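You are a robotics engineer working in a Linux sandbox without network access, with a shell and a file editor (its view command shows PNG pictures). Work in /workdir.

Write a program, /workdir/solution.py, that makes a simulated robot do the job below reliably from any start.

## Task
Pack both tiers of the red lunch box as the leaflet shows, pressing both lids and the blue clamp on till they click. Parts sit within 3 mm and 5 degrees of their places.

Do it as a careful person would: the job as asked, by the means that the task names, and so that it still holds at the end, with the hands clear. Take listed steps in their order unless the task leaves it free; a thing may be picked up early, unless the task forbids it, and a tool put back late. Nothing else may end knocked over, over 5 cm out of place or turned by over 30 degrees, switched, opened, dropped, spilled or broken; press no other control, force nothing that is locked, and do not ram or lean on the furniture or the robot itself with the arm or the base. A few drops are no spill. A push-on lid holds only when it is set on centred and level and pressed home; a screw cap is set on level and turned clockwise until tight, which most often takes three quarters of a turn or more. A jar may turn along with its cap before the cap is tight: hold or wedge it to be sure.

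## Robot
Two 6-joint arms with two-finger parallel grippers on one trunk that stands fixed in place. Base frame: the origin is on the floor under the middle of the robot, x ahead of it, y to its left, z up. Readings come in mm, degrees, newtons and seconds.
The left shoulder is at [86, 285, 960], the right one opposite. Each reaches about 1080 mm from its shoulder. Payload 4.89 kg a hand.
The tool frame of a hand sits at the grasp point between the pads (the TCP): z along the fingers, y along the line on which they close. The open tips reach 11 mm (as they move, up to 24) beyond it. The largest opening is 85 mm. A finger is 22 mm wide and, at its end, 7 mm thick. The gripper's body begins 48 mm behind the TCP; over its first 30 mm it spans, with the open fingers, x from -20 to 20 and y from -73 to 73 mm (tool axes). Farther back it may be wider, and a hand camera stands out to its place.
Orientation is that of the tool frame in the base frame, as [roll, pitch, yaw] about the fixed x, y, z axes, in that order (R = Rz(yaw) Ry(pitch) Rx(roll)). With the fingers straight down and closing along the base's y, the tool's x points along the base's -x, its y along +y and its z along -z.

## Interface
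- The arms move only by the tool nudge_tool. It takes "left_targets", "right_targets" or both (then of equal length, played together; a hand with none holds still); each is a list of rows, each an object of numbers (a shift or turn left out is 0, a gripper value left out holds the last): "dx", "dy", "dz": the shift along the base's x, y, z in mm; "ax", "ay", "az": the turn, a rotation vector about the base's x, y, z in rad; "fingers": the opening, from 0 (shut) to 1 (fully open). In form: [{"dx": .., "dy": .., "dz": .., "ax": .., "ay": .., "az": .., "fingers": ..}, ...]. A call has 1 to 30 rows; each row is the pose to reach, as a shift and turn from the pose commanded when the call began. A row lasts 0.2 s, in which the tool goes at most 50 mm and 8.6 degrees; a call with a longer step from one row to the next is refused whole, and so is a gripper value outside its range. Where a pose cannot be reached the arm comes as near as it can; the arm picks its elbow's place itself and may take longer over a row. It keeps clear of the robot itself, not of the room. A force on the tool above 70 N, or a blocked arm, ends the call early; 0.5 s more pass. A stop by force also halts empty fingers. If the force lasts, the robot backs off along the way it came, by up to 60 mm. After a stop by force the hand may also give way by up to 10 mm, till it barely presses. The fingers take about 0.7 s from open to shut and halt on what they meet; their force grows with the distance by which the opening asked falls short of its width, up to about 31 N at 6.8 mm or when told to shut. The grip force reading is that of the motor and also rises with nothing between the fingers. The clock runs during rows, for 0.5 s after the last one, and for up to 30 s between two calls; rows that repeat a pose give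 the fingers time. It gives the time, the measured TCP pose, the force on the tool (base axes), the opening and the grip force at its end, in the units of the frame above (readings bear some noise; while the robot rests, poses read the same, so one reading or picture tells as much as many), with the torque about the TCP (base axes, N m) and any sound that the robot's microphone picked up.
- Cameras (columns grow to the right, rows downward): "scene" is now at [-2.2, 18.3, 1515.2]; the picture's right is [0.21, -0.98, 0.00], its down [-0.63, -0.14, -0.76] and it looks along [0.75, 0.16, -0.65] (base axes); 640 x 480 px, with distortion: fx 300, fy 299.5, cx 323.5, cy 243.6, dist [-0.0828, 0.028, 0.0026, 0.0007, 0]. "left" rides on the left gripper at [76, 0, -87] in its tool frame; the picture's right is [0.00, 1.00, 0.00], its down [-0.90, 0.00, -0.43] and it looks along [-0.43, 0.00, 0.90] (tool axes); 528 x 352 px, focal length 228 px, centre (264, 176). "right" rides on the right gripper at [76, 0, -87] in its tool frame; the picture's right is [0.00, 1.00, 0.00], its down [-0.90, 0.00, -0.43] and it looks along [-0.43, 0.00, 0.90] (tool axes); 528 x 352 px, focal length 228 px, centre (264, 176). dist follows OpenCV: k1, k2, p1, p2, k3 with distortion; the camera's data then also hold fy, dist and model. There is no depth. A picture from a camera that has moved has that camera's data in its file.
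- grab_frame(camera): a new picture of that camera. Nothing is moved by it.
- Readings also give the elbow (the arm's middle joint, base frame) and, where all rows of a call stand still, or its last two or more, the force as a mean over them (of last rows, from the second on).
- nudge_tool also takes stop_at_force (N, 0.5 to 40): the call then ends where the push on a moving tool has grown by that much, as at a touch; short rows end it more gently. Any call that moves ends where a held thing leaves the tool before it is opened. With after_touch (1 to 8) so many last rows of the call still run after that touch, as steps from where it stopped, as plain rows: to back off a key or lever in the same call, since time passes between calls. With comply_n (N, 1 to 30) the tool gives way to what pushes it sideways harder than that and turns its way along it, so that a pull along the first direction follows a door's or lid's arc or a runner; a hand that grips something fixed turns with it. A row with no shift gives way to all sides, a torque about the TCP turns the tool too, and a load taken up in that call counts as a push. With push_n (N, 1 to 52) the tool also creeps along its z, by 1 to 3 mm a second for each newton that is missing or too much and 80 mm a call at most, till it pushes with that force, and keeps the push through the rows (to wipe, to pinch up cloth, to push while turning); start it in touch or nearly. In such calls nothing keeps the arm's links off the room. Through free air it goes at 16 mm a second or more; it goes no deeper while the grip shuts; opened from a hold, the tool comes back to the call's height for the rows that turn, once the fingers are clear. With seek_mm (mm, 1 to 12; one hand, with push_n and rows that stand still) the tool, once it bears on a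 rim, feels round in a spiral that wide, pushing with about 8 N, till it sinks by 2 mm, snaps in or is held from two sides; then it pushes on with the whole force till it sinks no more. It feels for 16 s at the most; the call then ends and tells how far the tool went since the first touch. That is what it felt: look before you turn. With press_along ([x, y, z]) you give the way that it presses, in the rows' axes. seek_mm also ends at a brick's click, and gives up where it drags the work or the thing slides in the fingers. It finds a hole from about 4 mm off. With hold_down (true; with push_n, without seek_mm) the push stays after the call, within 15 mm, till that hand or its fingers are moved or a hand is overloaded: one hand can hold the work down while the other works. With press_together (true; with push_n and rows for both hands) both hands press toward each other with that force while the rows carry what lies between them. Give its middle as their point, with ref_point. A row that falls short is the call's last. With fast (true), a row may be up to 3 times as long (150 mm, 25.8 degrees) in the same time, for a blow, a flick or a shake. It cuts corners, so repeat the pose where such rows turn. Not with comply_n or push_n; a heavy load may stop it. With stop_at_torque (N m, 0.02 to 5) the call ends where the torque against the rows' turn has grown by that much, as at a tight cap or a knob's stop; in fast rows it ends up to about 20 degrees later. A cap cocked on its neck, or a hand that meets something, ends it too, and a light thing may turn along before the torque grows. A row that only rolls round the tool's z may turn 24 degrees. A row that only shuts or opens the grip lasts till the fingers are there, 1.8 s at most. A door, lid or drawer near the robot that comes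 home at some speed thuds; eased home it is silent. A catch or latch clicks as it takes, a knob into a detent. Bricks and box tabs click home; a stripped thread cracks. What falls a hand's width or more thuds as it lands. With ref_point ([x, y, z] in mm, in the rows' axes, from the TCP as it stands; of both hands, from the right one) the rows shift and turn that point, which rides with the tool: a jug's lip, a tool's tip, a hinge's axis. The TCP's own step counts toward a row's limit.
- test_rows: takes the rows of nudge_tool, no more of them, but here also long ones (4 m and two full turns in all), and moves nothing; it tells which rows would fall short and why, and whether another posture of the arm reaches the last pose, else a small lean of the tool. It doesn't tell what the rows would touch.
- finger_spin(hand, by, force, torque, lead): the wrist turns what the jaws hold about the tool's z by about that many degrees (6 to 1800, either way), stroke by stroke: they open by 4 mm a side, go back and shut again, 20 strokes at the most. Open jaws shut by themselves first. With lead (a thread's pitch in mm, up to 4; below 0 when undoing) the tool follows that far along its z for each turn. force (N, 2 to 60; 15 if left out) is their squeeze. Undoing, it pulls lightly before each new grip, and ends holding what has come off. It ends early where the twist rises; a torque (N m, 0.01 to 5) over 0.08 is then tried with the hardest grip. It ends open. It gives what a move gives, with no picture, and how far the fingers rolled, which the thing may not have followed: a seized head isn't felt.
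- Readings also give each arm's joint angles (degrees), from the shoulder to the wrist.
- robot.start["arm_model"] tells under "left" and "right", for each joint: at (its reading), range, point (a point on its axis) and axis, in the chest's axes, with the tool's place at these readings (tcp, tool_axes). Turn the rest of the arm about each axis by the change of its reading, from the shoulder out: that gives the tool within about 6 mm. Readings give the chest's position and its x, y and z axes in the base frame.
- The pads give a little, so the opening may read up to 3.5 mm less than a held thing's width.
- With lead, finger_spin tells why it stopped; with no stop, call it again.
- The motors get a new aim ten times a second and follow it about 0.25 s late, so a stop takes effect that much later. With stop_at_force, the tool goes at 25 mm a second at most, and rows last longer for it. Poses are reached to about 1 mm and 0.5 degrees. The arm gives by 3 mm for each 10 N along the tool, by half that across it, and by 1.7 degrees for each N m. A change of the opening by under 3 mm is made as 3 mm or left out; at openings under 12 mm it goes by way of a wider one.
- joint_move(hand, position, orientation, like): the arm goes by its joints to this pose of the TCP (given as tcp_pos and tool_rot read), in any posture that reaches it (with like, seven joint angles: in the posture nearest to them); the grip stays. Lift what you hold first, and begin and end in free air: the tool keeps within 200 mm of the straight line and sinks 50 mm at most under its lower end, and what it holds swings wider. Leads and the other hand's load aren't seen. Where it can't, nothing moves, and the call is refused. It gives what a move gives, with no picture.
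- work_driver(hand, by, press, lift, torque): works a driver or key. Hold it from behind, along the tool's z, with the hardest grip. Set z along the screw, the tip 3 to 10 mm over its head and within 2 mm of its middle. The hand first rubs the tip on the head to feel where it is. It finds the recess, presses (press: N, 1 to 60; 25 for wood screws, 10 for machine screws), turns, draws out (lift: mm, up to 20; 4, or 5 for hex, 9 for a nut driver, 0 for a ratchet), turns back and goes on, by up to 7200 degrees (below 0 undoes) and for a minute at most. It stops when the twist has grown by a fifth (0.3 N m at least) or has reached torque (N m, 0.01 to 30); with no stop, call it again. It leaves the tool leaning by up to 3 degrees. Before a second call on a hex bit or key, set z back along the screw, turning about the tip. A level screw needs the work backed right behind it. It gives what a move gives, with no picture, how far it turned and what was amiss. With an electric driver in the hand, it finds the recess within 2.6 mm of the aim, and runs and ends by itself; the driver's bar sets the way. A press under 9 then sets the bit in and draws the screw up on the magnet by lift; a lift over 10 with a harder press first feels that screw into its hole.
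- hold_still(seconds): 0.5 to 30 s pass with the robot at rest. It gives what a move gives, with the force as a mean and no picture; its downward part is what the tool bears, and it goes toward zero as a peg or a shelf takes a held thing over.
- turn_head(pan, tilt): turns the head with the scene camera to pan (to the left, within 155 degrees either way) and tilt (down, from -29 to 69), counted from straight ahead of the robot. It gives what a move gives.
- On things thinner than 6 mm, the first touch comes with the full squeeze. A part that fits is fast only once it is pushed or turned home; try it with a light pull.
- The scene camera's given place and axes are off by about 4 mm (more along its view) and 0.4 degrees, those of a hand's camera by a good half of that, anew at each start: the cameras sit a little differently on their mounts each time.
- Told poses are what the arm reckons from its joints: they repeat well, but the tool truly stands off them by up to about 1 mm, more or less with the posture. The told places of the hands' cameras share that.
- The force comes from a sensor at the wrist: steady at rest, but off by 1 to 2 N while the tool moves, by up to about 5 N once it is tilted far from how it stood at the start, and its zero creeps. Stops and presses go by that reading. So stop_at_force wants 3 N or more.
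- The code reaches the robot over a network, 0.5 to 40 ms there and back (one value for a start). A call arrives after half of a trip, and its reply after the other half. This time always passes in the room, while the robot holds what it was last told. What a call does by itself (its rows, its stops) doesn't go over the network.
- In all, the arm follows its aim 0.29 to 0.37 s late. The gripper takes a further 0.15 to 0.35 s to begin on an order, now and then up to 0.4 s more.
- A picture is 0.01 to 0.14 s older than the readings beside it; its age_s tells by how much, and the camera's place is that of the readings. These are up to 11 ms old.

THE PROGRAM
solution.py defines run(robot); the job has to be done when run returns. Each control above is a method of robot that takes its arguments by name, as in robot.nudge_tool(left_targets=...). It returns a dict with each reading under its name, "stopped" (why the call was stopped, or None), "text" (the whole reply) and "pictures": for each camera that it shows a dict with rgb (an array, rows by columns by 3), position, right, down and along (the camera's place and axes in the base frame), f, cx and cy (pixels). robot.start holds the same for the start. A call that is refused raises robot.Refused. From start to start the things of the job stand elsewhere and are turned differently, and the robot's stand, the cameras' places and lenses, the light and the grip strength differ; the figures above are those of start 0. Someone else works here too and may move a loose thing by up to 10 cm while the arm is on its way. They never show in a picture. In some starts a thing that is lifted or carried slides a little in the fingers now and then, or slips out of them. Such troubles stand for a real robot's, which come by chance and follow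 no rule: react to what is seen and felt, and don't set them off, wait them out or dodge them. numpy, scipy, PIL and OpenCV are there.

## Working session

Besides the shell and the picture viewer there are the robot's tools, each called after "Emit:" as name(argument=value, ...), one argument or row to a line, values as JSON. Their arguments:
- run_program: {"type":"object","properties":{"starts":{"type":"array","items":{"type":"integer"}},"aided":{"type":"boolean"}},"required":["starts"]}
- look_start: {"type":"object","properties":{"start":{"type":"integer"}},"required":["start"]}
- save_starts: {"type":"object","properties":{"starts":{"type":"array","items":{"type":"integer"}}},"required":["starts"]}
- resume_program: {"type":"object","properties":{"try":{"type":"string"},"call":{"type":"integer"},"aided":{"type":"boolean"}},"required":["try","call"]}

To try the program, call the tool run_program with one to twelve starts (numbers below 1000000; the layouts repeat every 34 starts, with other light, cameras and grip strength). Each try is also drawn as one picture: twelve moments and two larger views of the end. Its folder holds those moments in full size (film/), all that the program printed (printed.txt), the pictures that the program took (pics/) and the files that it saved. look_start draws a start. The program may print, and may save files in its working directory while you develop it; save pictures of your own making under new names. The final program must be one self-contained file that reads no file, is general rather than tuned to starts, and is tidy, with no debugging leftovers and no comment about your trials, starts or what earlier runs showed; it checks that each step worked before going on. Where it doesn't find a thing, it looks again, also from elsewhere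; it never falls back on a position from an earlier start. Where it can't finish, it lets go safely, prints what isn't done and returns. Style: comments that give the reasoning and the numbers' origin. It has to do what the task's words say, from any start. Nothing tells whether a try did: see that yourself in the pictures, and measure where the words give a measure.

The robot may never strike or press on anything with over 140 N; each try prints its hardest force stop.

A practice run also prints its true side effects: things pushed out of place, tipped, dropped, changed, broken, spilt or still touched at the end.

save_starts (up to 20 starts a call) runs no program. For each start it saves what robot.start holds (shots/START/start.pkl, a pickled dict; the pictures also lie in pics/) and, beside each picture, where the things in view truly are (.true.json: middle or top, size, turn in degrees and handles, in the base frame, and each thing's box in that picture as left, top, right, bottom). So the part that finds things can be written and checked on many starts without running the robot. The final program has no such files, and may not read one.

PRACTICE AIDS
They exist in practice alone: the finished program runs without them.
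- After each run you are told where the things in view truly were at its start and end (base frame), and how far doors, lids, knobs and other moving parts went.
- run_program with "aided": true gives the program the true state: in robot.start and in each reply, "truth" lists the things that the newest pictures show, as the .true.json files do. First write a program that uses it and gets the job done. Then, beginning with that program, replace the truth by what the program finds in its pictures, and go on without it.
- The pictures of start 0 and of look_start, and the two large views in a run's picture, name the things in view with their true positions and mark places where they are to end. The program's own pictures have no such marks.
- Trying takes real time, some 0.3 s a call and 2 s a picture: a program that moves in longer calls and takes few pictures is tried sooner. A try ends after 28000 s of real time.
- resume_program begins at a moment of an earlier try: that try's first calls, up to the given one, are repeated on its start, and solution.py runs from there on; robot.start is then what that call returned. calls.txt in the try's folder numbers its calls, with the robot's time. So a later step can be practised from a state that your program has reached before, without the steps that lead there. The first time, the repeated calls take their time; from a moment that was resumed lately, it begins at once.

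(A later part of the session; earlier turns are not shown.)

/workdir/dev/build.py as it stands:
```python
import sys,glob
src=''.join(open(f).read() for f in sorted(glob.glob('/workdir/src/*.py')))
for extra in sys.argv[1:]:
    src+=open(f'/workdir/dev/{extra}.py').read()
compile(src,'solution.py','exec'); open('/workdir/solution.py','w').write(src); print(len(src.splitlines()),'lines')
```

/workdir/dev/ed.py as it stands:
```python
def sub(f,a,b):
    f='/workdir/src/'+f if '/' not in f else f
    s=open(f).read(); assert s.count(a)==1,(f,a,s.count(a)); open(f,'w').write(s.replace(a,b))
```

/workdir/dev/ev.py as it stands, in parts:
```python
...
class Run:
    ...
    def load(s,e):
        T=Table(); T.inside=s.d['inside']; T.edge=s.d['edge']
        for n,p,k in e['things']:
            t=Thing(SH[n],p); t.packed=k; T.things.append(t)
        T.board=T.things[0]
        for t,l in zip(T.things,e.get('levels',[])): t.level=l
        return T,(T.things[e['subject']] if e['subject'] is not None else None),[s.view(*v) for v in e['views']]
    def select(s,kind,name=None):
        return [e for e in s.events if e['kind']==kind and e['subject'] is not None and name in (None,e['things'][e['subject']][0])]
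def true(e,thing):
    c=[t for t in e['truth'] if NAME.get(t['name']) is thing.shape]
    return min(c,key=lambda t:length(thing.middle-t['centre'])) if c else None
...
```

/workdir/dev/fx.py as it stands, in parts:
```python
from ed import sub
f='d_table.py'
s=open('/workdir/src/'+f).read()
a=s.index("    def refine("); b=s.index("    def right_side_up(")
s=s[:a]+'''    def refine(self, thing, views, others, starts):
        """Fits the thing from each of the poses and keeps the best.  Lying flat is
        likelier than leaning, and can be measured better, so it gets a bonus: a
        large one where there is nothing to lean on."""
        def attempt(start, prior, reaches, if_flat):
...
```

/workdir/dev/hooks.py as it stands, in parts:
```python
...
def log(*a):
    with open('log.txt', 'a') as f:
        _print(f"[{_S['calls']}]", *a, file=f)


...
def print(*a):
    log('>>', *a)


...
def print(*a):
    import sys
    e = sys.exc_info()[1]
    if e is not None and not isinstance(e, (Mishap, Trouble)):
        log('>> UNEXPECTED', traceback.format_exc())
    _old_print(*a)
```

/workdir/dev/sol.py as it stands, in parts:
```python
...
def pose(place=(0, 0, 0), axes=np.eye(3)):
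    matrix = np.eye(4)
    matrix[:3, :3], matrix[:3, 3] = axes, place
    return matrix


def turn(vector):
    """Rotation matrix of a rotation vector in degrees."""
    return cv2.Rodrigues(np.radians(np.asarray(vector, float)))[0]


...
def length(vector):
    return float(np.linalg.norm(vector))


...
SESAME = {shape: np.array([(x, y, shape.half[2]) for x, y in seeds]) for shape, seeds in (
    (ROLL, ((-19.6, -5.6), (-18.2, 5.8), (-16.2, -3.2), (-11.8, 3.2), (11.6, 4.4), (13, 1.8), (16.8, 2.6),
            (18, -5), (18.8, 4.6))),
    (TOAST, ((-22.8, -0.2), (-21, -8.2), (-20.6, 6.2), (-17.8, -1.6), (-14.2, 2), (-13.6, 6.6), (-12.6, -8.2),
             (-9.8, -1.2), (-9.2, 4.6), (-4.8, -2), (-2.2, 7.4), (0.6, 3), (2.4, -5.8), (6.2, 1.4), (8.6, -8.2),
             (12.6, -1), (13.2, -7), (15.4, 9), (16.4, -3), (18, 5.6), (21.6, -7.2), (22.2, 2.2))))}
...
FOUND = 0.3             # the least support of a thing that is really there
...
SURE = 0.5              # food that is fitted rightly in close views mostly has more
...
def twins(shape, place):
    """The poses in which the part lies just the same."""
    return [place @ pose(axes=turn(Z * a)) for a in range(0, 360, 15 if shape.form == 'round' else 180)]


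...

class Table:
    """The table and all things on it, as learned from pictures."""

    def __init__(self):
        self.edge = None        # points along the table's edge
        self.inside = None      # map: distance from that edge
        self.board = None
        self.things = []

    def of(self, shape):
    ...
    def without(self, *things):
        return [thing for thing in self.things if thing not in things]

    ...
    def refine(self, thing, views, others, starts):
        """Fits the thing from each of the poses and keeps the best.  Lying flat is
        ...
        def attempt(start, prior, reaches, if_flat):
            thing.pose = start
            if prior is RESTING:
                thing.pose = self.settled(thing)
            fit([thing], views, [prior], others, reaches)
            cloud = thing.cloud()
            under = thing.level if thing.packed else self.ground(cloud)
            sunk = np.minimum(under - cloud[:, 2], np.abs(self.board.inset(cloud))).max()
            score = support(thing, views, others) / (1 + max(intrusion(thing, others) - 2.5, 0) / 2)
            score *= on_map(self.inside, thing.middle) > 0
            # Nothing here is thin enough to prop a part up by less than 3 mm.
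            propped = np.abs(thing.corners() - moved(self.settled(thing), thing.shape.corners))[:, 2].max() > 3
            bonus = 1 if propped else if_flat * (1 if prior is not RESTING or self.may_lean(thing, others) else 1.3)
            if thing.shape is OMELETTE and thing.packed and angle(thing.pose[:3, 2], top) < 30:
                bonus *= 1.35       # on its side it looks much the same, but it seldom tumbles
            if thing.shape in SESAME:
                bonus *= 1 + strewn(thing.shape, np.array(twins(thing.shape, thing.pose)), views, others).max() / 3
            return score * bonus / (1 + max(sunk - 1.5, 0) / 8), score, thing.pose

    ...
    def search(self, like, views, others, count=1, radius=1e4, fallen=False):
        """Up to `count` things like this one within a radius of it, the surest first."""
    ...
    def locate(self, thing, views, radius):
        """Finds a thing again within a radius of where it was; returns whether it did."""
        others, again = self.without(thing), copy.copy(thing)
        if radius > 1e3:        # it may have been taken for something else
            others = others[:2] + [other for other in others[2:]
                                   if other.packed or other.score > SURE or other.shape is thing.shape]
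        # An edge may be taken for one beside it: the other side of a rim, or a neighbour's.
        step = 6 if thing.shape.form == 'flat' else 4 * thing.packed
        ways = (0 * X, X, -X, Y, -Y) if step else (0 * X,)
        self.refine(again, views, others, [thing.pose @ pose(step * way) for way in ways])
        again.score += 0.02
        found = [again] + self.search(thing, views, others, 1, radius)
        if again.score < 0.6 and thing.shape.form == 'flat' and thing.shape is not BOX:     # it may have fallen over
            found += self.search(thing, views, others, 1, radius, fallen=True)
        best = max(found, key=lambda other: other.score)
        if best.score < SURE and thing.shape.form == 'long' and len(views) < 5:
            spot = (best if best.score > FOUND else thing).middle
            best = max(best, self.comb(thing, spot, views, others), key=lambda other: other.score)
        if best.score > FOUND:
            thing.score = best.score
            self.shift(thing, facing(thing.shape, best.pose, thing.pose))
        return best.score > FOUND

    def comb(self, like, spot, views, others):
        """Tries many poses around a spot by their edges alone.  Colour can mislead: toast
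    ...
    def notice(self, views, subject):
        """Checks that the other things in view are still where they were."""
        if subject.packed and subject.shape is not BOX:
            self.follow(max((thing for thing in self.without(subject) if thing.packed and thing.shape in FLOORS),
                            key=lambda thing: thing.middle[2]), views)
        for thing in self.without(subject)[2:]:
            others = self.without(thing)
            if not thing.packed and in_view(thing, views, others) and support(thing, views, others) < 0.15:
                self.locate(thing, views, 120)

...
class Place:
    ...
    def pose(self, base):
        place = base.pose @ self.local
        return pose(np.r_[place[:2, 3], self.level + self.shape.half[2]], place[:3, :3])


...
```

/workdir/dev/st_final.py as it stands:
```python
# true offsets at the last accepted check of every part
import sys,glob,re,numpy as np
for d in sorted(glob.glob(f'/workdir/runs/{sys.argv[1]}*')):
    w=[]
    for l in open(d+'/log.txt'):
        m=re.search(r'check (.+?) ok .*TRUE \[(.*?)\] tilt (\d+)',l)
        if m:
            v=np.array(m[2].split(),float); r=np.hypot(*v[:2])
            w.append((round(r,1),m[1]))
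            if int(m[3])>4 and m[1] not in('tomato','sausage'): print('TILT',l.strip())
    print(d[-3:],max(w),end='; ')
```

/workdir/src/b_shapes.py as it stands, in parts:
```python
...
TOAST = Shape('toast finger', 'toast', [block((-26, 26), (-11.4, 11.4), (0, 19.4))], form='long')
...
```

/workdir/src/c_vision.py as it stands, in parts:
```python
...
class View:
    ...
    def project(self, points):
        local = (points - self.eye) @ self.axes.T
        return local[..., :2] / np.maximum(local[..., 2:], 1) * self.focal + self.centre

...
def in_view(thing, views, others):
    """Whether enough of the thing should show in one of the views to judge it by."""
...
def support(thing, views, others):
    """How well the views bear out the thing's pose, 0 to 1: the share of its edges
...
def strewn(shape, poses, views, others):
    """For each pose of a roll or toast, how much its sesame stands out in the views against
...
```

```bash
cd /workdir/dev; R=$(ls ../runs | tail -1 | cut -c1-3); echo $R; python audit.py $R; python st_final.py $R
```

```text
059
12 runs; box end wrong 0 ; tier reversed 0 []
238 (np.float64(1.4), 'rice roll'); 245 (np.float64(1.2), 'toast finger'); 247 (np.float64(1.4), 'toast finger'); 249 (np.float64(1.3), 'toast finger'); 250 (np.float64(1.8), 'toast finger'); 252 (np.float64(1.6), 'sausage'); 254 (np.float64(1.7), 'toast finger'); 259 (np.float64(1.8), 'toast finger'); 262 (np.float64(1.7), 'rice roll'); 266 (np.float64(1.9), 'toast finger'); 267 (np.float64(2.2), 'toast finger'); 270 (np.float64(110.5), 'broccoli'); 
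```

```bash
cd /workdir/dev; grep "check broccoli" ../runs/059_start270/log.txt | cut -c1-150; python - <<'E'
from ev import *
r=Run('059_start270')
for e in r.events[-40:]:
    T={}
    b=[t for t in e['truth'] if t['name']=='lunch box']
    br=[t for t in e['truth'] if 'brocc' in t['name']]
    if b and br: print(e['call'],[(turn(Z*-b[0]['yaw'])@(np.array(t['centre'])-b[0]['centre']))[:2].round(1).tolist() for t in br],end=' | ')
E
echo; grep -h ">>" ../runs/059_*/log.txt | sed 's/^\[[0-9]*\] >> //' | cut -c1-90 | sort | uniq -c | sort -rn
```

```text
[845]   check broccoli ok [ 0.6 -0.6 -0. ] turn 0.0 
[894]   check broccoli OFF [-2.2  0.6 -0. ] turn 0.0 
[910]   check broccoli ok [-1.5 -0.1 -0. ] turn 0.0 TRUE [-110.5   -0.9   -0. ] tilt 0
728 [[237.0, 175.2]] | 728 [[237.0, 175.2]] | 769 [[237.0, 175.2]] | 769 [[237.0, 175.2]] | 777 [[237.0, 175.2]] | 854 [[-55.6, 35.0]] | 910 [[-55.2, 34.1]] | 910 [[-55.2, 34.1]] | 971 [[-55.2, 34.1]] | 
     12 The lunch box is packed and closed.
      5 Trying again: the fingers met something beside the divider.
      2 Trying again: the upper tier does not sit in the hand as it should.
      2 Trying again: the right arm fell short.
      2 Trying again: the left arm was stopped in row 3 (left hand): the held thing left the tool;
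      2 The stew cup is not where it was; looking for it.
      1 Trying again: the tomato cannot be gripped.
      1 Trying again: the toast finger cannot be touched.
      1 Trying again: the right arm was stopped in row 6 (right hand): the held thing left the too
      1 Trying again: the right arm was stopped in row 5 (right hand): the held thing left the too
      1 Trying again: the right arm was stopped in row 19 (right hand): the held thing left the to
      1 Trying again: the right arm was stopped in row 11 (right hand): the held thing left the to
      1 Trying again: the rice roll has gone from under the hand.
      1 Trying again: the left arm was stopped in row 9 (left hand): the held thing left the tool;
      1 Trying again: the left arm was stopped in row 21 (left hand): the held thing left the tool
      1 Trying again: the clamp does not sit in the hand as it should.
      1 The toast finger is not where it was; looking for it.
      1 The omelette slice is not where it was; looking for it.
      1 The divider is not where it was; looking for it.
      1 The broccoli is not where it was; looking for it.
      1 DRAG toast finger [2.9 8.9 0. ]
      1 DRAG toast finger [ 3.2  3.5 -0. ]
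```

```bash
cd /workdir/dev; python - <<'E'
from ev import *
r=Run('059_start270'); e=[e for e in r.select('locate','broccoli')][-1]
T,th,views=r.load(e); ims=[]
for v in views:
    im=np.clip(v.rgb[:,:,::-1]*1.6,0,255).astype('u1').copy(); p=v.project(th.middle)
    c=cv2.resize(cv2.getRectSubPix(im,(130,130),tuple(map(float,p))),None,fx=3,fy=3,interpolation=cv2.INTER_CUBIC); cv2.drawMarker(c,(195,195),(255,0,255),0,14,1); ims.append(c)
cv2.imwrite('/workdir/tmp/a.png',np.hstack(ims))
E
grep -n -E "DRAG|cannot be|fingers met" ../runs/059_*/log.txt | cut -c9-140
```

```text
059_start262/log.txt:186:[952] >> Trying again: the tomato cannot be gripped.
059_start266/log.txt:60:[356] >> DRAG toast finger [2.9 8.9 0. ]
059_start266/log.txt:61:[356] >> Trying again: the toast finger cannot be touched.
059_start266/log.txt:79:[431] >> DRAG toast finger [ 3.2  3.5 -0. ]
059_start267/log.txt:11:[74] >> Trying again: the fingers met something beside the divider.
059_start267/log.txt:15:[91] >> Trying again: the fingers met something beside the divider.
059_start267/log.txt:19:[107] >> Trying again: the fingers met something beside the divider.
059_start267/log.txt:23:[124] >> Trying again: the fingers met something beside the divider.
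059_start267/log.txt:27:[140] >> Trying again: the fingers met something beside the divider.
```

View /workdir/tmp/a.png

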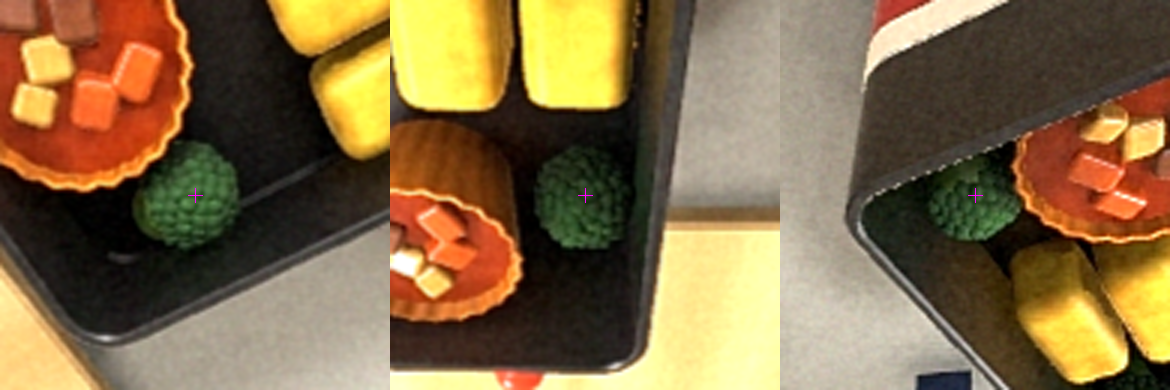

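```bash
cd /workdir/dev; sed -n 1,40p ../runs/059_start267/log.txt | cut -c1-200; echo; sed -n 50,84p ../runs/059_start266/log.txt | cut -c1-170
```

```text
[0] cwd /workdir/runs/059_start267
[1]    mem 105
[44]    mem 406
[48]   stop 10.2 above; F [-0.1 -0.8 -1.5] T [-30.1  29.9   9.9]
[55]   stop 10.2 above; F [-0.9 -1.  -1.4] T [-139.2  150.7  -19.8]
[57] stock boa0.53 lea0.41 lun0.74 red0.83 upp0.76 whi0.52 cla0.66 div0.69 sal0.75 ste0.64 ome0.85 ome0.80 toa0.65 toa0.62 ric0.74 ric0.72 ric0.71 tom0.61 tom0.59 sau0.82 sau0.70 bro0.80 bro0.77 bias 
[62]   locate lunch box r15 True at [846.1 107.3 753. ] s0.83 moved 1.7 err [ 0.1 -0.7 -0. ] yaw 0.3 tilt 0/0 
[67]   locate divider r15 True at [668.3  64.7 747.1] s0.75 moved 2.0 err [ 0.3 -1.3  0.1] yaw -0.4 tilt 0/0 
[67] MOVE divider left -> place c0.0 g0.0 w3 lean 0>0 tilt 0>0
[73]   stop 3.7 above; F [ 1.3 -0.2 -2.5] T [ -64.1 -123.3   -9.2]
[74] >> Trying again: the fingers met something beside the divider.
[83]   locate divider r15 True at [667.8  64.9 747.1] s0.78 moved 0.4 err [-0.2 -1.1  0.1] yaw -0.2 tilt 0/0 
[83] MOVE divider left -> place c0.0 g0.0 w3 lean 0>0 tilt 0>0
[90]   stop 3.8 above; F [ 1.3 -0.4 -2.4] T [ -52.  -182.7  -28.6]
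[91] >> Trying again: the fingers met something beside the divider.
[100]   locate divider r15 True at [668.1  64.8 747.1] s0.75 moved 0.3 err [ 0.1 -1.2  0.1] yaw -0.2 tilt 0/0 
[100] MOVE divider left -> place c2.2 g0.0 w3 lean 10>10 tilt 0>0
[106]   stop 5.4 above; F [ 0.9  0.9 -2.1] T [  68.5 -116.8    8.3]
[107] >> Trying again: the fingers met something beside the divider.
[116]   locate divider r15 True at [668.1  64.8 747.1] s0.79 moved 0.2 err [ 0.1 -1.2  0.1] yaw -0.2 tilt 0/0 
[116] MOVE divider left -> place c3.3 g0.0 w3 lean 10>10 tilt 0>0
[123]   stop 3.4 above; F [ 2.   0.  -4.1] T [ -19.2 -191.3  -11.3]
[124] >> Trying again: the fingers met something beside the divider.
[133]   locate divider r15 True at [668.1  64.9 747.1] s0.78 moved 0.3 err [ 0.1 -1.1  0.1] yaw -0.2 tilt 0/0 
[133] MOVE divider left -> place c12.2 g0.0 w3 lean 10>10 tilt 0>0
[139]   stop 3.3 above; F [-2.1  0.  -3.7] T [ 65.2 273.7 -11.6]
[140] >> Trying again: the fingers met something beside the divider.
[185]   locate toast finger r120 True at [651.8  28.4 739.7] s0.64 moved 29.7 err [-0.2 -0.6 -0.3] yaw 0.1 tilt 0/0 ses 0.28
[185]   locate divider r10000.0 True at [668.1  64.7 747.1] s0.66 moved 0.4 err [ 0.1 -1.3  0.1] yaw -0.4 tilt 0/0 
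[191]   locate lunch box r15 True at [846.1 107.5 753. ] s0.81 moved 0.2 err [ 0.1 -0.5 -0. ] yaw 0.3 tilt 0/0 
[198]   locate divider r15 True at [668.2  64.7 747.1] s0.77 moved 0.1 err [ 0.2 -1.3  0.1] yaw -0.3 tilt 0/0 
[198] MOVE divider left -> place c16.1 g3.3 w3 lean 0>0 tilt 0>0
[206]   close w2.9 True 2.7/35.3 
[211]   in hand s0.63 shift [-0.7 -0.2 -0.4] turn [ 0.   0.1 -0.2] opening 2.7 err [ 0.3 -1.4  0.6] yaw 0.3 tilt 0/0
[211]   follow lunch box s0.74 moved [ 0.1 -0.1 -0. ] -0.03 err [ 0.2 -0.7 -0. ] yaw 0.3 tilt 0/0
[221]   press from 0.0: True 0.0/8N/0.2 0.0/5N/0.2
[221]   let go at bottom 4.0 F [-1.2 -1.1  4.6] opening 2.7>18.9
[232]   follow lunch box s0.73 moved [ 0.1 -0.1 -0. ] 0.13 err [ 0.3 -0.7 -0. ] yaw 0.4 tilt 0/0
[232]   locate divider r15 True at [854.  132.  751.1] s0.76 moved 0.1 err [ 0.  -1.   0.1] yaw 0.1 tilt 0/0 
[232]   check divider ok [-0.1 -0.4  0. ] turn 0.3 TRUE [ 0.2 -0.3 -0. ] tilt 0

[298]   locate rice roll r15 True at [849.7 120.2 749.4] s0.86 moved 0.9 err [-0.3  0.2  0.4] yaw 0.2 tilt 0/0 ses 2.14
[298]   check rice roll ok [ 0.6 -0.4  0. ] turn 0.3 TRUE [ 0.4 -0.7 -0. ] tilt 0
[307]   locate toast finger r15 True at [ 772.2 -112.8  751.7] s0.60 moved 0.4 err [ 0.2  0.2 -0.3] yaw -0.2 tilt 0/0 ses 0.71
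[307] MOVE toast finger left -> place c2.1 g1.4 w53 lean 0>0 tilt 0>0
[333]   close w53.3 True 52.0/0.9 52.4/0.1 51.7/0.6 52.0/1.0
[343]   follow lunch box s0.72 moved [-0.1 -0.1 -0. ] 0.10 err [-0.3 -0.2 -0.1] yaw 0.5 tilt 0/0
[345]   let go at bottom 3.0 F [0.1 0.1 0.4] opening 52.0>63.3
[356]   follow lunch box s0.74 moved [ 0.2  0.2 -0. ] -0.07 err [-0.1 -0.  -0.1] yaw 0.4 tilt 0/0
[356]   locate toast finger r15 True at [860.7 144.3 743.7] s0.58 moved 9.4 err [-3.3 -8.7 -0.3] yaw 0.9 tilt 0/0 ses 0.28
[356]   check toast finger OFF [-9.3 -0.9 -0. ] turn 0.5 TRUE [-0.1 -0.1 -0. ] tilt 0
[356] >> DRAG toast finger [2.9 8.9 0. ]
[356] >> Trying again: the toast finger cannot be touched.
[363]   follow lunch box s0.73 moved [-0.1 -0.  -0. ] 0.02 err [-0.2 -0.  -0.1] yaw 0.5 tilt 0/0
[363]   locate toast finger r15 True at [859.6 149.5 743.7] s0.47 moved 5.3 err [-4.4 -3.5 -0.3] yaw 0.3 tilt 0/0 ses 0.21
[363]   check toast finger OFF [-4.9  2.  -0. ] turn 0.2 TRUE [-0.1 -0.1 -0. ] tilt 0
[363] MOVE toast finger left -> place c4.8 g1.4 w53 lean 0>0 tilt 0>0
[386]   close w53.3 True 51.7/1.8 52.0/0.3 52.0/0.5 51.7/1.5
[386]   correct by [-2.  -4.9  0. ] 0.2
[389]   let go at bottom 4.2 F [0.1 0.1 0.3] opening 51.7>63.3
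[400]   follow lunch box s0.73 moved [ 0.  0. -0.] 0.02 err [-0.1 -0.  -0.2] yaw 0.5 tilt 0/0
[400]   locate toast finger r15 True at [866.  157.3 743.7] s0.54 moved 5.1 err [ 0.   0.3 -0.3] yaw 1.0 tilt 0/0 ses 1.33
[400]   check toast finger OFF [ 4.7 -0.7 -0. ] turn 1.6 TRUE [ 4.4 -0.3 -0. ] tilt 0
[400] MOVE toast finger left -> place c3.3 g1.9 w53 lean 0>0 tilt 0>0
[417]   close w53.3 True 51.7/0.8 52.4/0.1 51.7/0.8
[417]   correct by [0.8 4.7 0. ] -1.6
[420]   let go at bottom 3.8 F [0.2 0.3 0. ] opening 51.7>61.3
[431]   follow lunch box s0.71 moved [-0.1 -0.1 -0. ] -0.05 err [-0.3 -0.1 -0.2] yaw 0.4 tilt 0/0
[431]   locate toast finger r15 True at [860.2 149.7 743.7] s0.52 moved 5.0 err [-3.8 -2.3 -0.3] yaw -13.3 tilt 0/0 ses 0.21
[431]   check toast finger OFF [-4.5  1.5  0. ] turn 14.7 TRUE [-1.  -0.5 -0. ] tilt 0
[431] >> DRAG toast finger [ 3.2  3.5 -0. ]
[448]   follow lunch box s0.76 moved [ 0.2 -0.1 -0. ] 0.12 err [-0.1 -0.1 -0.2] yaw 0.6 tilt 0/0
[448]   locate toast finger r15 True at [867.1 155.5 743.7] s0.58 moved 9.0 err [ 0.1 -0.5 -0.3] yaw 0.8 tilt 0/0 ses 1.10
[448]   check toast finger OFF [ 3.6 -2.4 -0. ] turn 0.7 TRUE [ 3.9 -1.6 -0. ] tilt 0
[448] MOVE toast finger left -> place c5.2 g1.9 w53 lean 0>0 tilt 0>0
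[465]   close w53.3 True 51.7/1.8 52.0/0.4 51.7/1.6
```

```bash
cd /workdir/dev; python build.py >/dev/null; python - <<'E'
import glob,re,collections,numpy as np
n=collections.Counter(); bad=collections.defaultdict(list)
for d in sorted(glob.glob('/workdir/runs/04[3489]_*')+glob.glob('/workdir/runs/059_*')):
    for l in open(d+'/log.txt'):
        m=re.search(r'\[(\d+)\]\s+check (.+?) (ok|OFF) \[(.*?)\] turn (\S+) TRUE \[(.*?)\]',l)
        if m:
            a,b=[np.array(x.split(),float)[:2] for x in (m[4],m[6])]; n[m[2]]+=1; e=np.linalg.norm(a-b)
            if 2.2<e<40: bad[m[2]].append(f"{d[-12:-9]}/{d[-3:]}:{m[1]} {m[3]} {e:.1f}")
for k in n: print(k,n[k],bad[k])
E
cat > q.py <<'E'
from ev import *
r=Run('059_start266')
for e in r.select('locate','toast finger'):
    if e['call'] not in (356,363,431): continue
    T,th,views=r.load(e); others=T.without(th); t=true(e,th)
    def show(n,x): print(' ',n,(x.middle-t['centre']).round(1),'s%.2f'%x.score,'ses%.2f'%strewn(TOAST,np.array(twins(TOAST,x.pose)),views,others).max())
    print(e['call']); again=copy.copy(th); again.score=support(again,views,others); show('start',again)
    T.refine(again,views,others,[th.pose@pose(4*w) for w in (0*X,X,-X,Y,-Y)]); show('again',again)
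    for x in T.search(th,views,others,1,15): show('search',x)
    show('comb',T.comb(th,th.middle,views,others))
r=Run('059_start267')
for e in r.select('locate','divider')[:3]:
    T,th,views=r.load(e)
    print(e['call'],[(o.shape.name,round(support(o,views,T.without(o)),2),bool(in_view(o,views,T.without(o)))) for o in T.without(th)[2:] if length(o.middle-th.middle)<150])
E
python q.py
```

```text
divider 61 ['043/157:133 OFF 7.8']
rice roll 185 []
toast finger 148 ['043/164:375 OFF 4.6', '059/266:356 OFF 9.2', '059/266:363 OFF 5.2', '059/266:431 OFF 4.0']
salad cup 73 []
stew cup 76 []
omelette slice 127 []
sausage 125 []
tomato 154 []
broccoli 6 []
356
  start [ 0.2 -0.  -1.2] s0.45 ses0.57
  again [ 0.5  0.6 -0.3] s0.49 ses1.30
  search [-3.3 -8.7 -0.3] s0.58 ses0.28
  comb [-3.3 -8.6 -0.3] s0.58 ses0.26
363
  start [-3.5 -8.7 -0.3] s0.54 ses0.04
  again [-4.4 -3.5 -0.3] s0.45 ses0.21
  search [-5.8 -5.5 -0.3] s0.47 ses0.39
  comb [-4.8 -3.8 -0.3] s0.45 ses0.29
431
  start [ 0.1  0.8 -0.3] s0.48 ses1.39
  again [ 0.2  0.7 -0.3] s0.47 ses1.36
  search [-3.8 -2.3 -0.3] s0.52 ses0.21
  comb [-10.4  -5.3  -0.3] s0.13 ses0.41
67 [('stew cup', np.float64(0.53), True), ('omelette slice', np.float64(0.48), True), ('toast finger', np.float64(0.3), True)]
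83 [('stew cup', np.float64(0.54), True), ('omelette slice', np.float64(0.35), True), ('toast finger', np.float64(0.16), True)]
100 [('stew cup', np.float64(0.56), True), ('omelette slice', np.float64(0.37), True), ('toast finger', np.float64(0.17), True)]
```

```bash
cd /workdir/dev; cp -r ../src ../tmp/src_059; cp sol.py sol_old.py; cat > p.py <<'E'
from ed import sub
sub('d_table.py', '''class Table:
''', '''def sesame_bonus(thing, views, others):
    """A factor for a fit's merit, larger where the part's sesame is seen just where it should be."""
    if thing.shape not in SESAME:
        return 1
    return 1 + strewn(thing.shape, np.array(twins(thing.shape, thing.pose)), views, others).max() / 3


class Table:
''')
sub('d_table.py', '''            if thing.shape in SESAME:
                bonus *= 1 + strewn(thing.shape, np.array(twins(thing.shape, thing.pose)), views, others).max() / 3
''', '''            bonus *= sesame_bonus(thing, views, others)
''')
sub('d_table.py', '''        best = max(found, key=lambda other: other.score)
        if best.score < SURE and thing.shape.form == 'long' and len(views) < 5:
            spot = (best if best.score > FOUND else thing).middle
            best = max(best, self.comb(thing, spot, views, others), key=lambda other: other.score)
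''', '''        likest = functools.partial(max, key=lambda other: other.score * sesame_bonus(other, views, others))
        best = likest(found)
        if best.score < SURE and thing.shape.form == 'long' and len(views) < 5:
            best = likest(best, self.comb(thing, (best if best.score > FOUND else thing).middle, views, others))
''')
sub('d_table.py', '''        for thing in self.without(subject)[2:]:
            others = self.without(thing)
            if not thing.packed and in_view(thing, views, others) and support(thing, views, others) < 0.15:
''', '''        # One that has moved along its own edges keeps some support; after a mishap that is worth a search too.
        least = FOUND if subject.mishaps else 0.15
        for thing in self.without(subject)[2:]:
            others = self.without(thing)
            if not thing.packed and in_view(thing, views, others) and support(thing, views, others) < least:
''')
E
python p.py; python build.py; awk 'length>120' ../solution.py; cat > q2.py <<'E'
from ev import *
from multiprocessing import Pool
def old_locate(T,thing,views,radius):
    others, again = T.without(thing), copy.copy(thing)
    step = 4 * thing.packed; ways = (0 * X, X, -X, Y, -Y) if step else (0 * X,)
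    T.refine(again, views, others, [thing.pose @ pose(step * way) for way in ways]); again.score += 0.02
    found = [again] + T.search(thing, views, others, 1, radius)
    res=[]
    for key in (lambda o:o.score, lambda o:o.score*sesame_bonus(o,views,others)):
        best=max(found,key=key)
        if best.score<SURE: best=max(best,T.comb(thing,(best if best.score>FOUND else thing).middle,views,others),key=key)
        res.append(best)
    return res
def job(name):
    cv2.setNumThreads(1); r=Run(name); out=[]
    for e in r.select('locate','toast finger')+r.select('locate','rice roll')[::2]:
        if e['radius']!=15: continue
        T,th,views=r.load(e); t=true(e,th)
        if not t or length(th.middle-t['centre'])>20: continue
        a,b=old_locate(T,th,views,15)
        out.append((name,e['call'],th.shape.name,th.packed,*[round(length((x.middle-t['centre'])[:2]),1) for x in (a,b)],round(a.score,2),round(b.score,2),round(a.tilt),round(b.tilt),t['tilt']))
    return out
if __name__=='__main__':
    names=[os.path.basename(d) for p in ('043','049','059') for d in sorted(glob.glob(f'/workdir/runs/{p}_*')) if os.path.exists(d+'/events.pkl')]
    R=[x for o in Pool(4).map(job,names,1) for x in o]
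    print(len(R),'old>2.5:',sum(x[4]>2.5 for x in R),'new>2.5:',sum(x[5]>2.5 for x in R),'mean',np.mean([x[4:6] for x in R],0))
    for x in R:
        if abs(x[4]-x[5])>1 or abs(x[8]-x[9])>10: print(x)
E
nproc; OMP_NUM_THREADS=1 OPENBLAS_NUM_THREADS=1 timeout 570 python q2.py
```

```text
2438 lines
2
313 old>2.5: 4 new>2.5: 1 mean [0.7  0.66]
('043_start164', 375, 'toast finger', True, 5.0, 1.4, np.float64(0.47), np.float64(0.46), 0, 0, 0)
('059_start238', 497, 'toast finger', True, 2.3, 0.5, np.float64(0.57), np.float64(0.54), 0, 0, 0)
('059_start252', 388, 'toast finger', True, 0.9, 2.2, np.float64(0.63), np.float64(0.55), 0, 8, 0)
('059_start266', 356, 'toast finger', True, 9.3, 0.8, np.float64(0.58), np.float64(0.51), 0, 0, 0)
('059_start266', 363, 'toast finger', True, 5.6, 8.0, np.float64(0.47), np.float64(0.47), 0, 0, 0)
('059_start266', 431, 'toast finger', True, 4.4, 0.7, np.float64(0.52), np.float64(0.49), 0, 0, 0)
```

```bash
cd /workdir/dev; python build.py; cp ../solution.py final_060.py; md5sum ../solution.py; grep -c -i -E "truth|pickle|imwrite|hook" ../solution.py
```

```text
2438 lines
95bbc3c8a3eb8bf8e2450281fc88b7e8  ../solution.py
0
```

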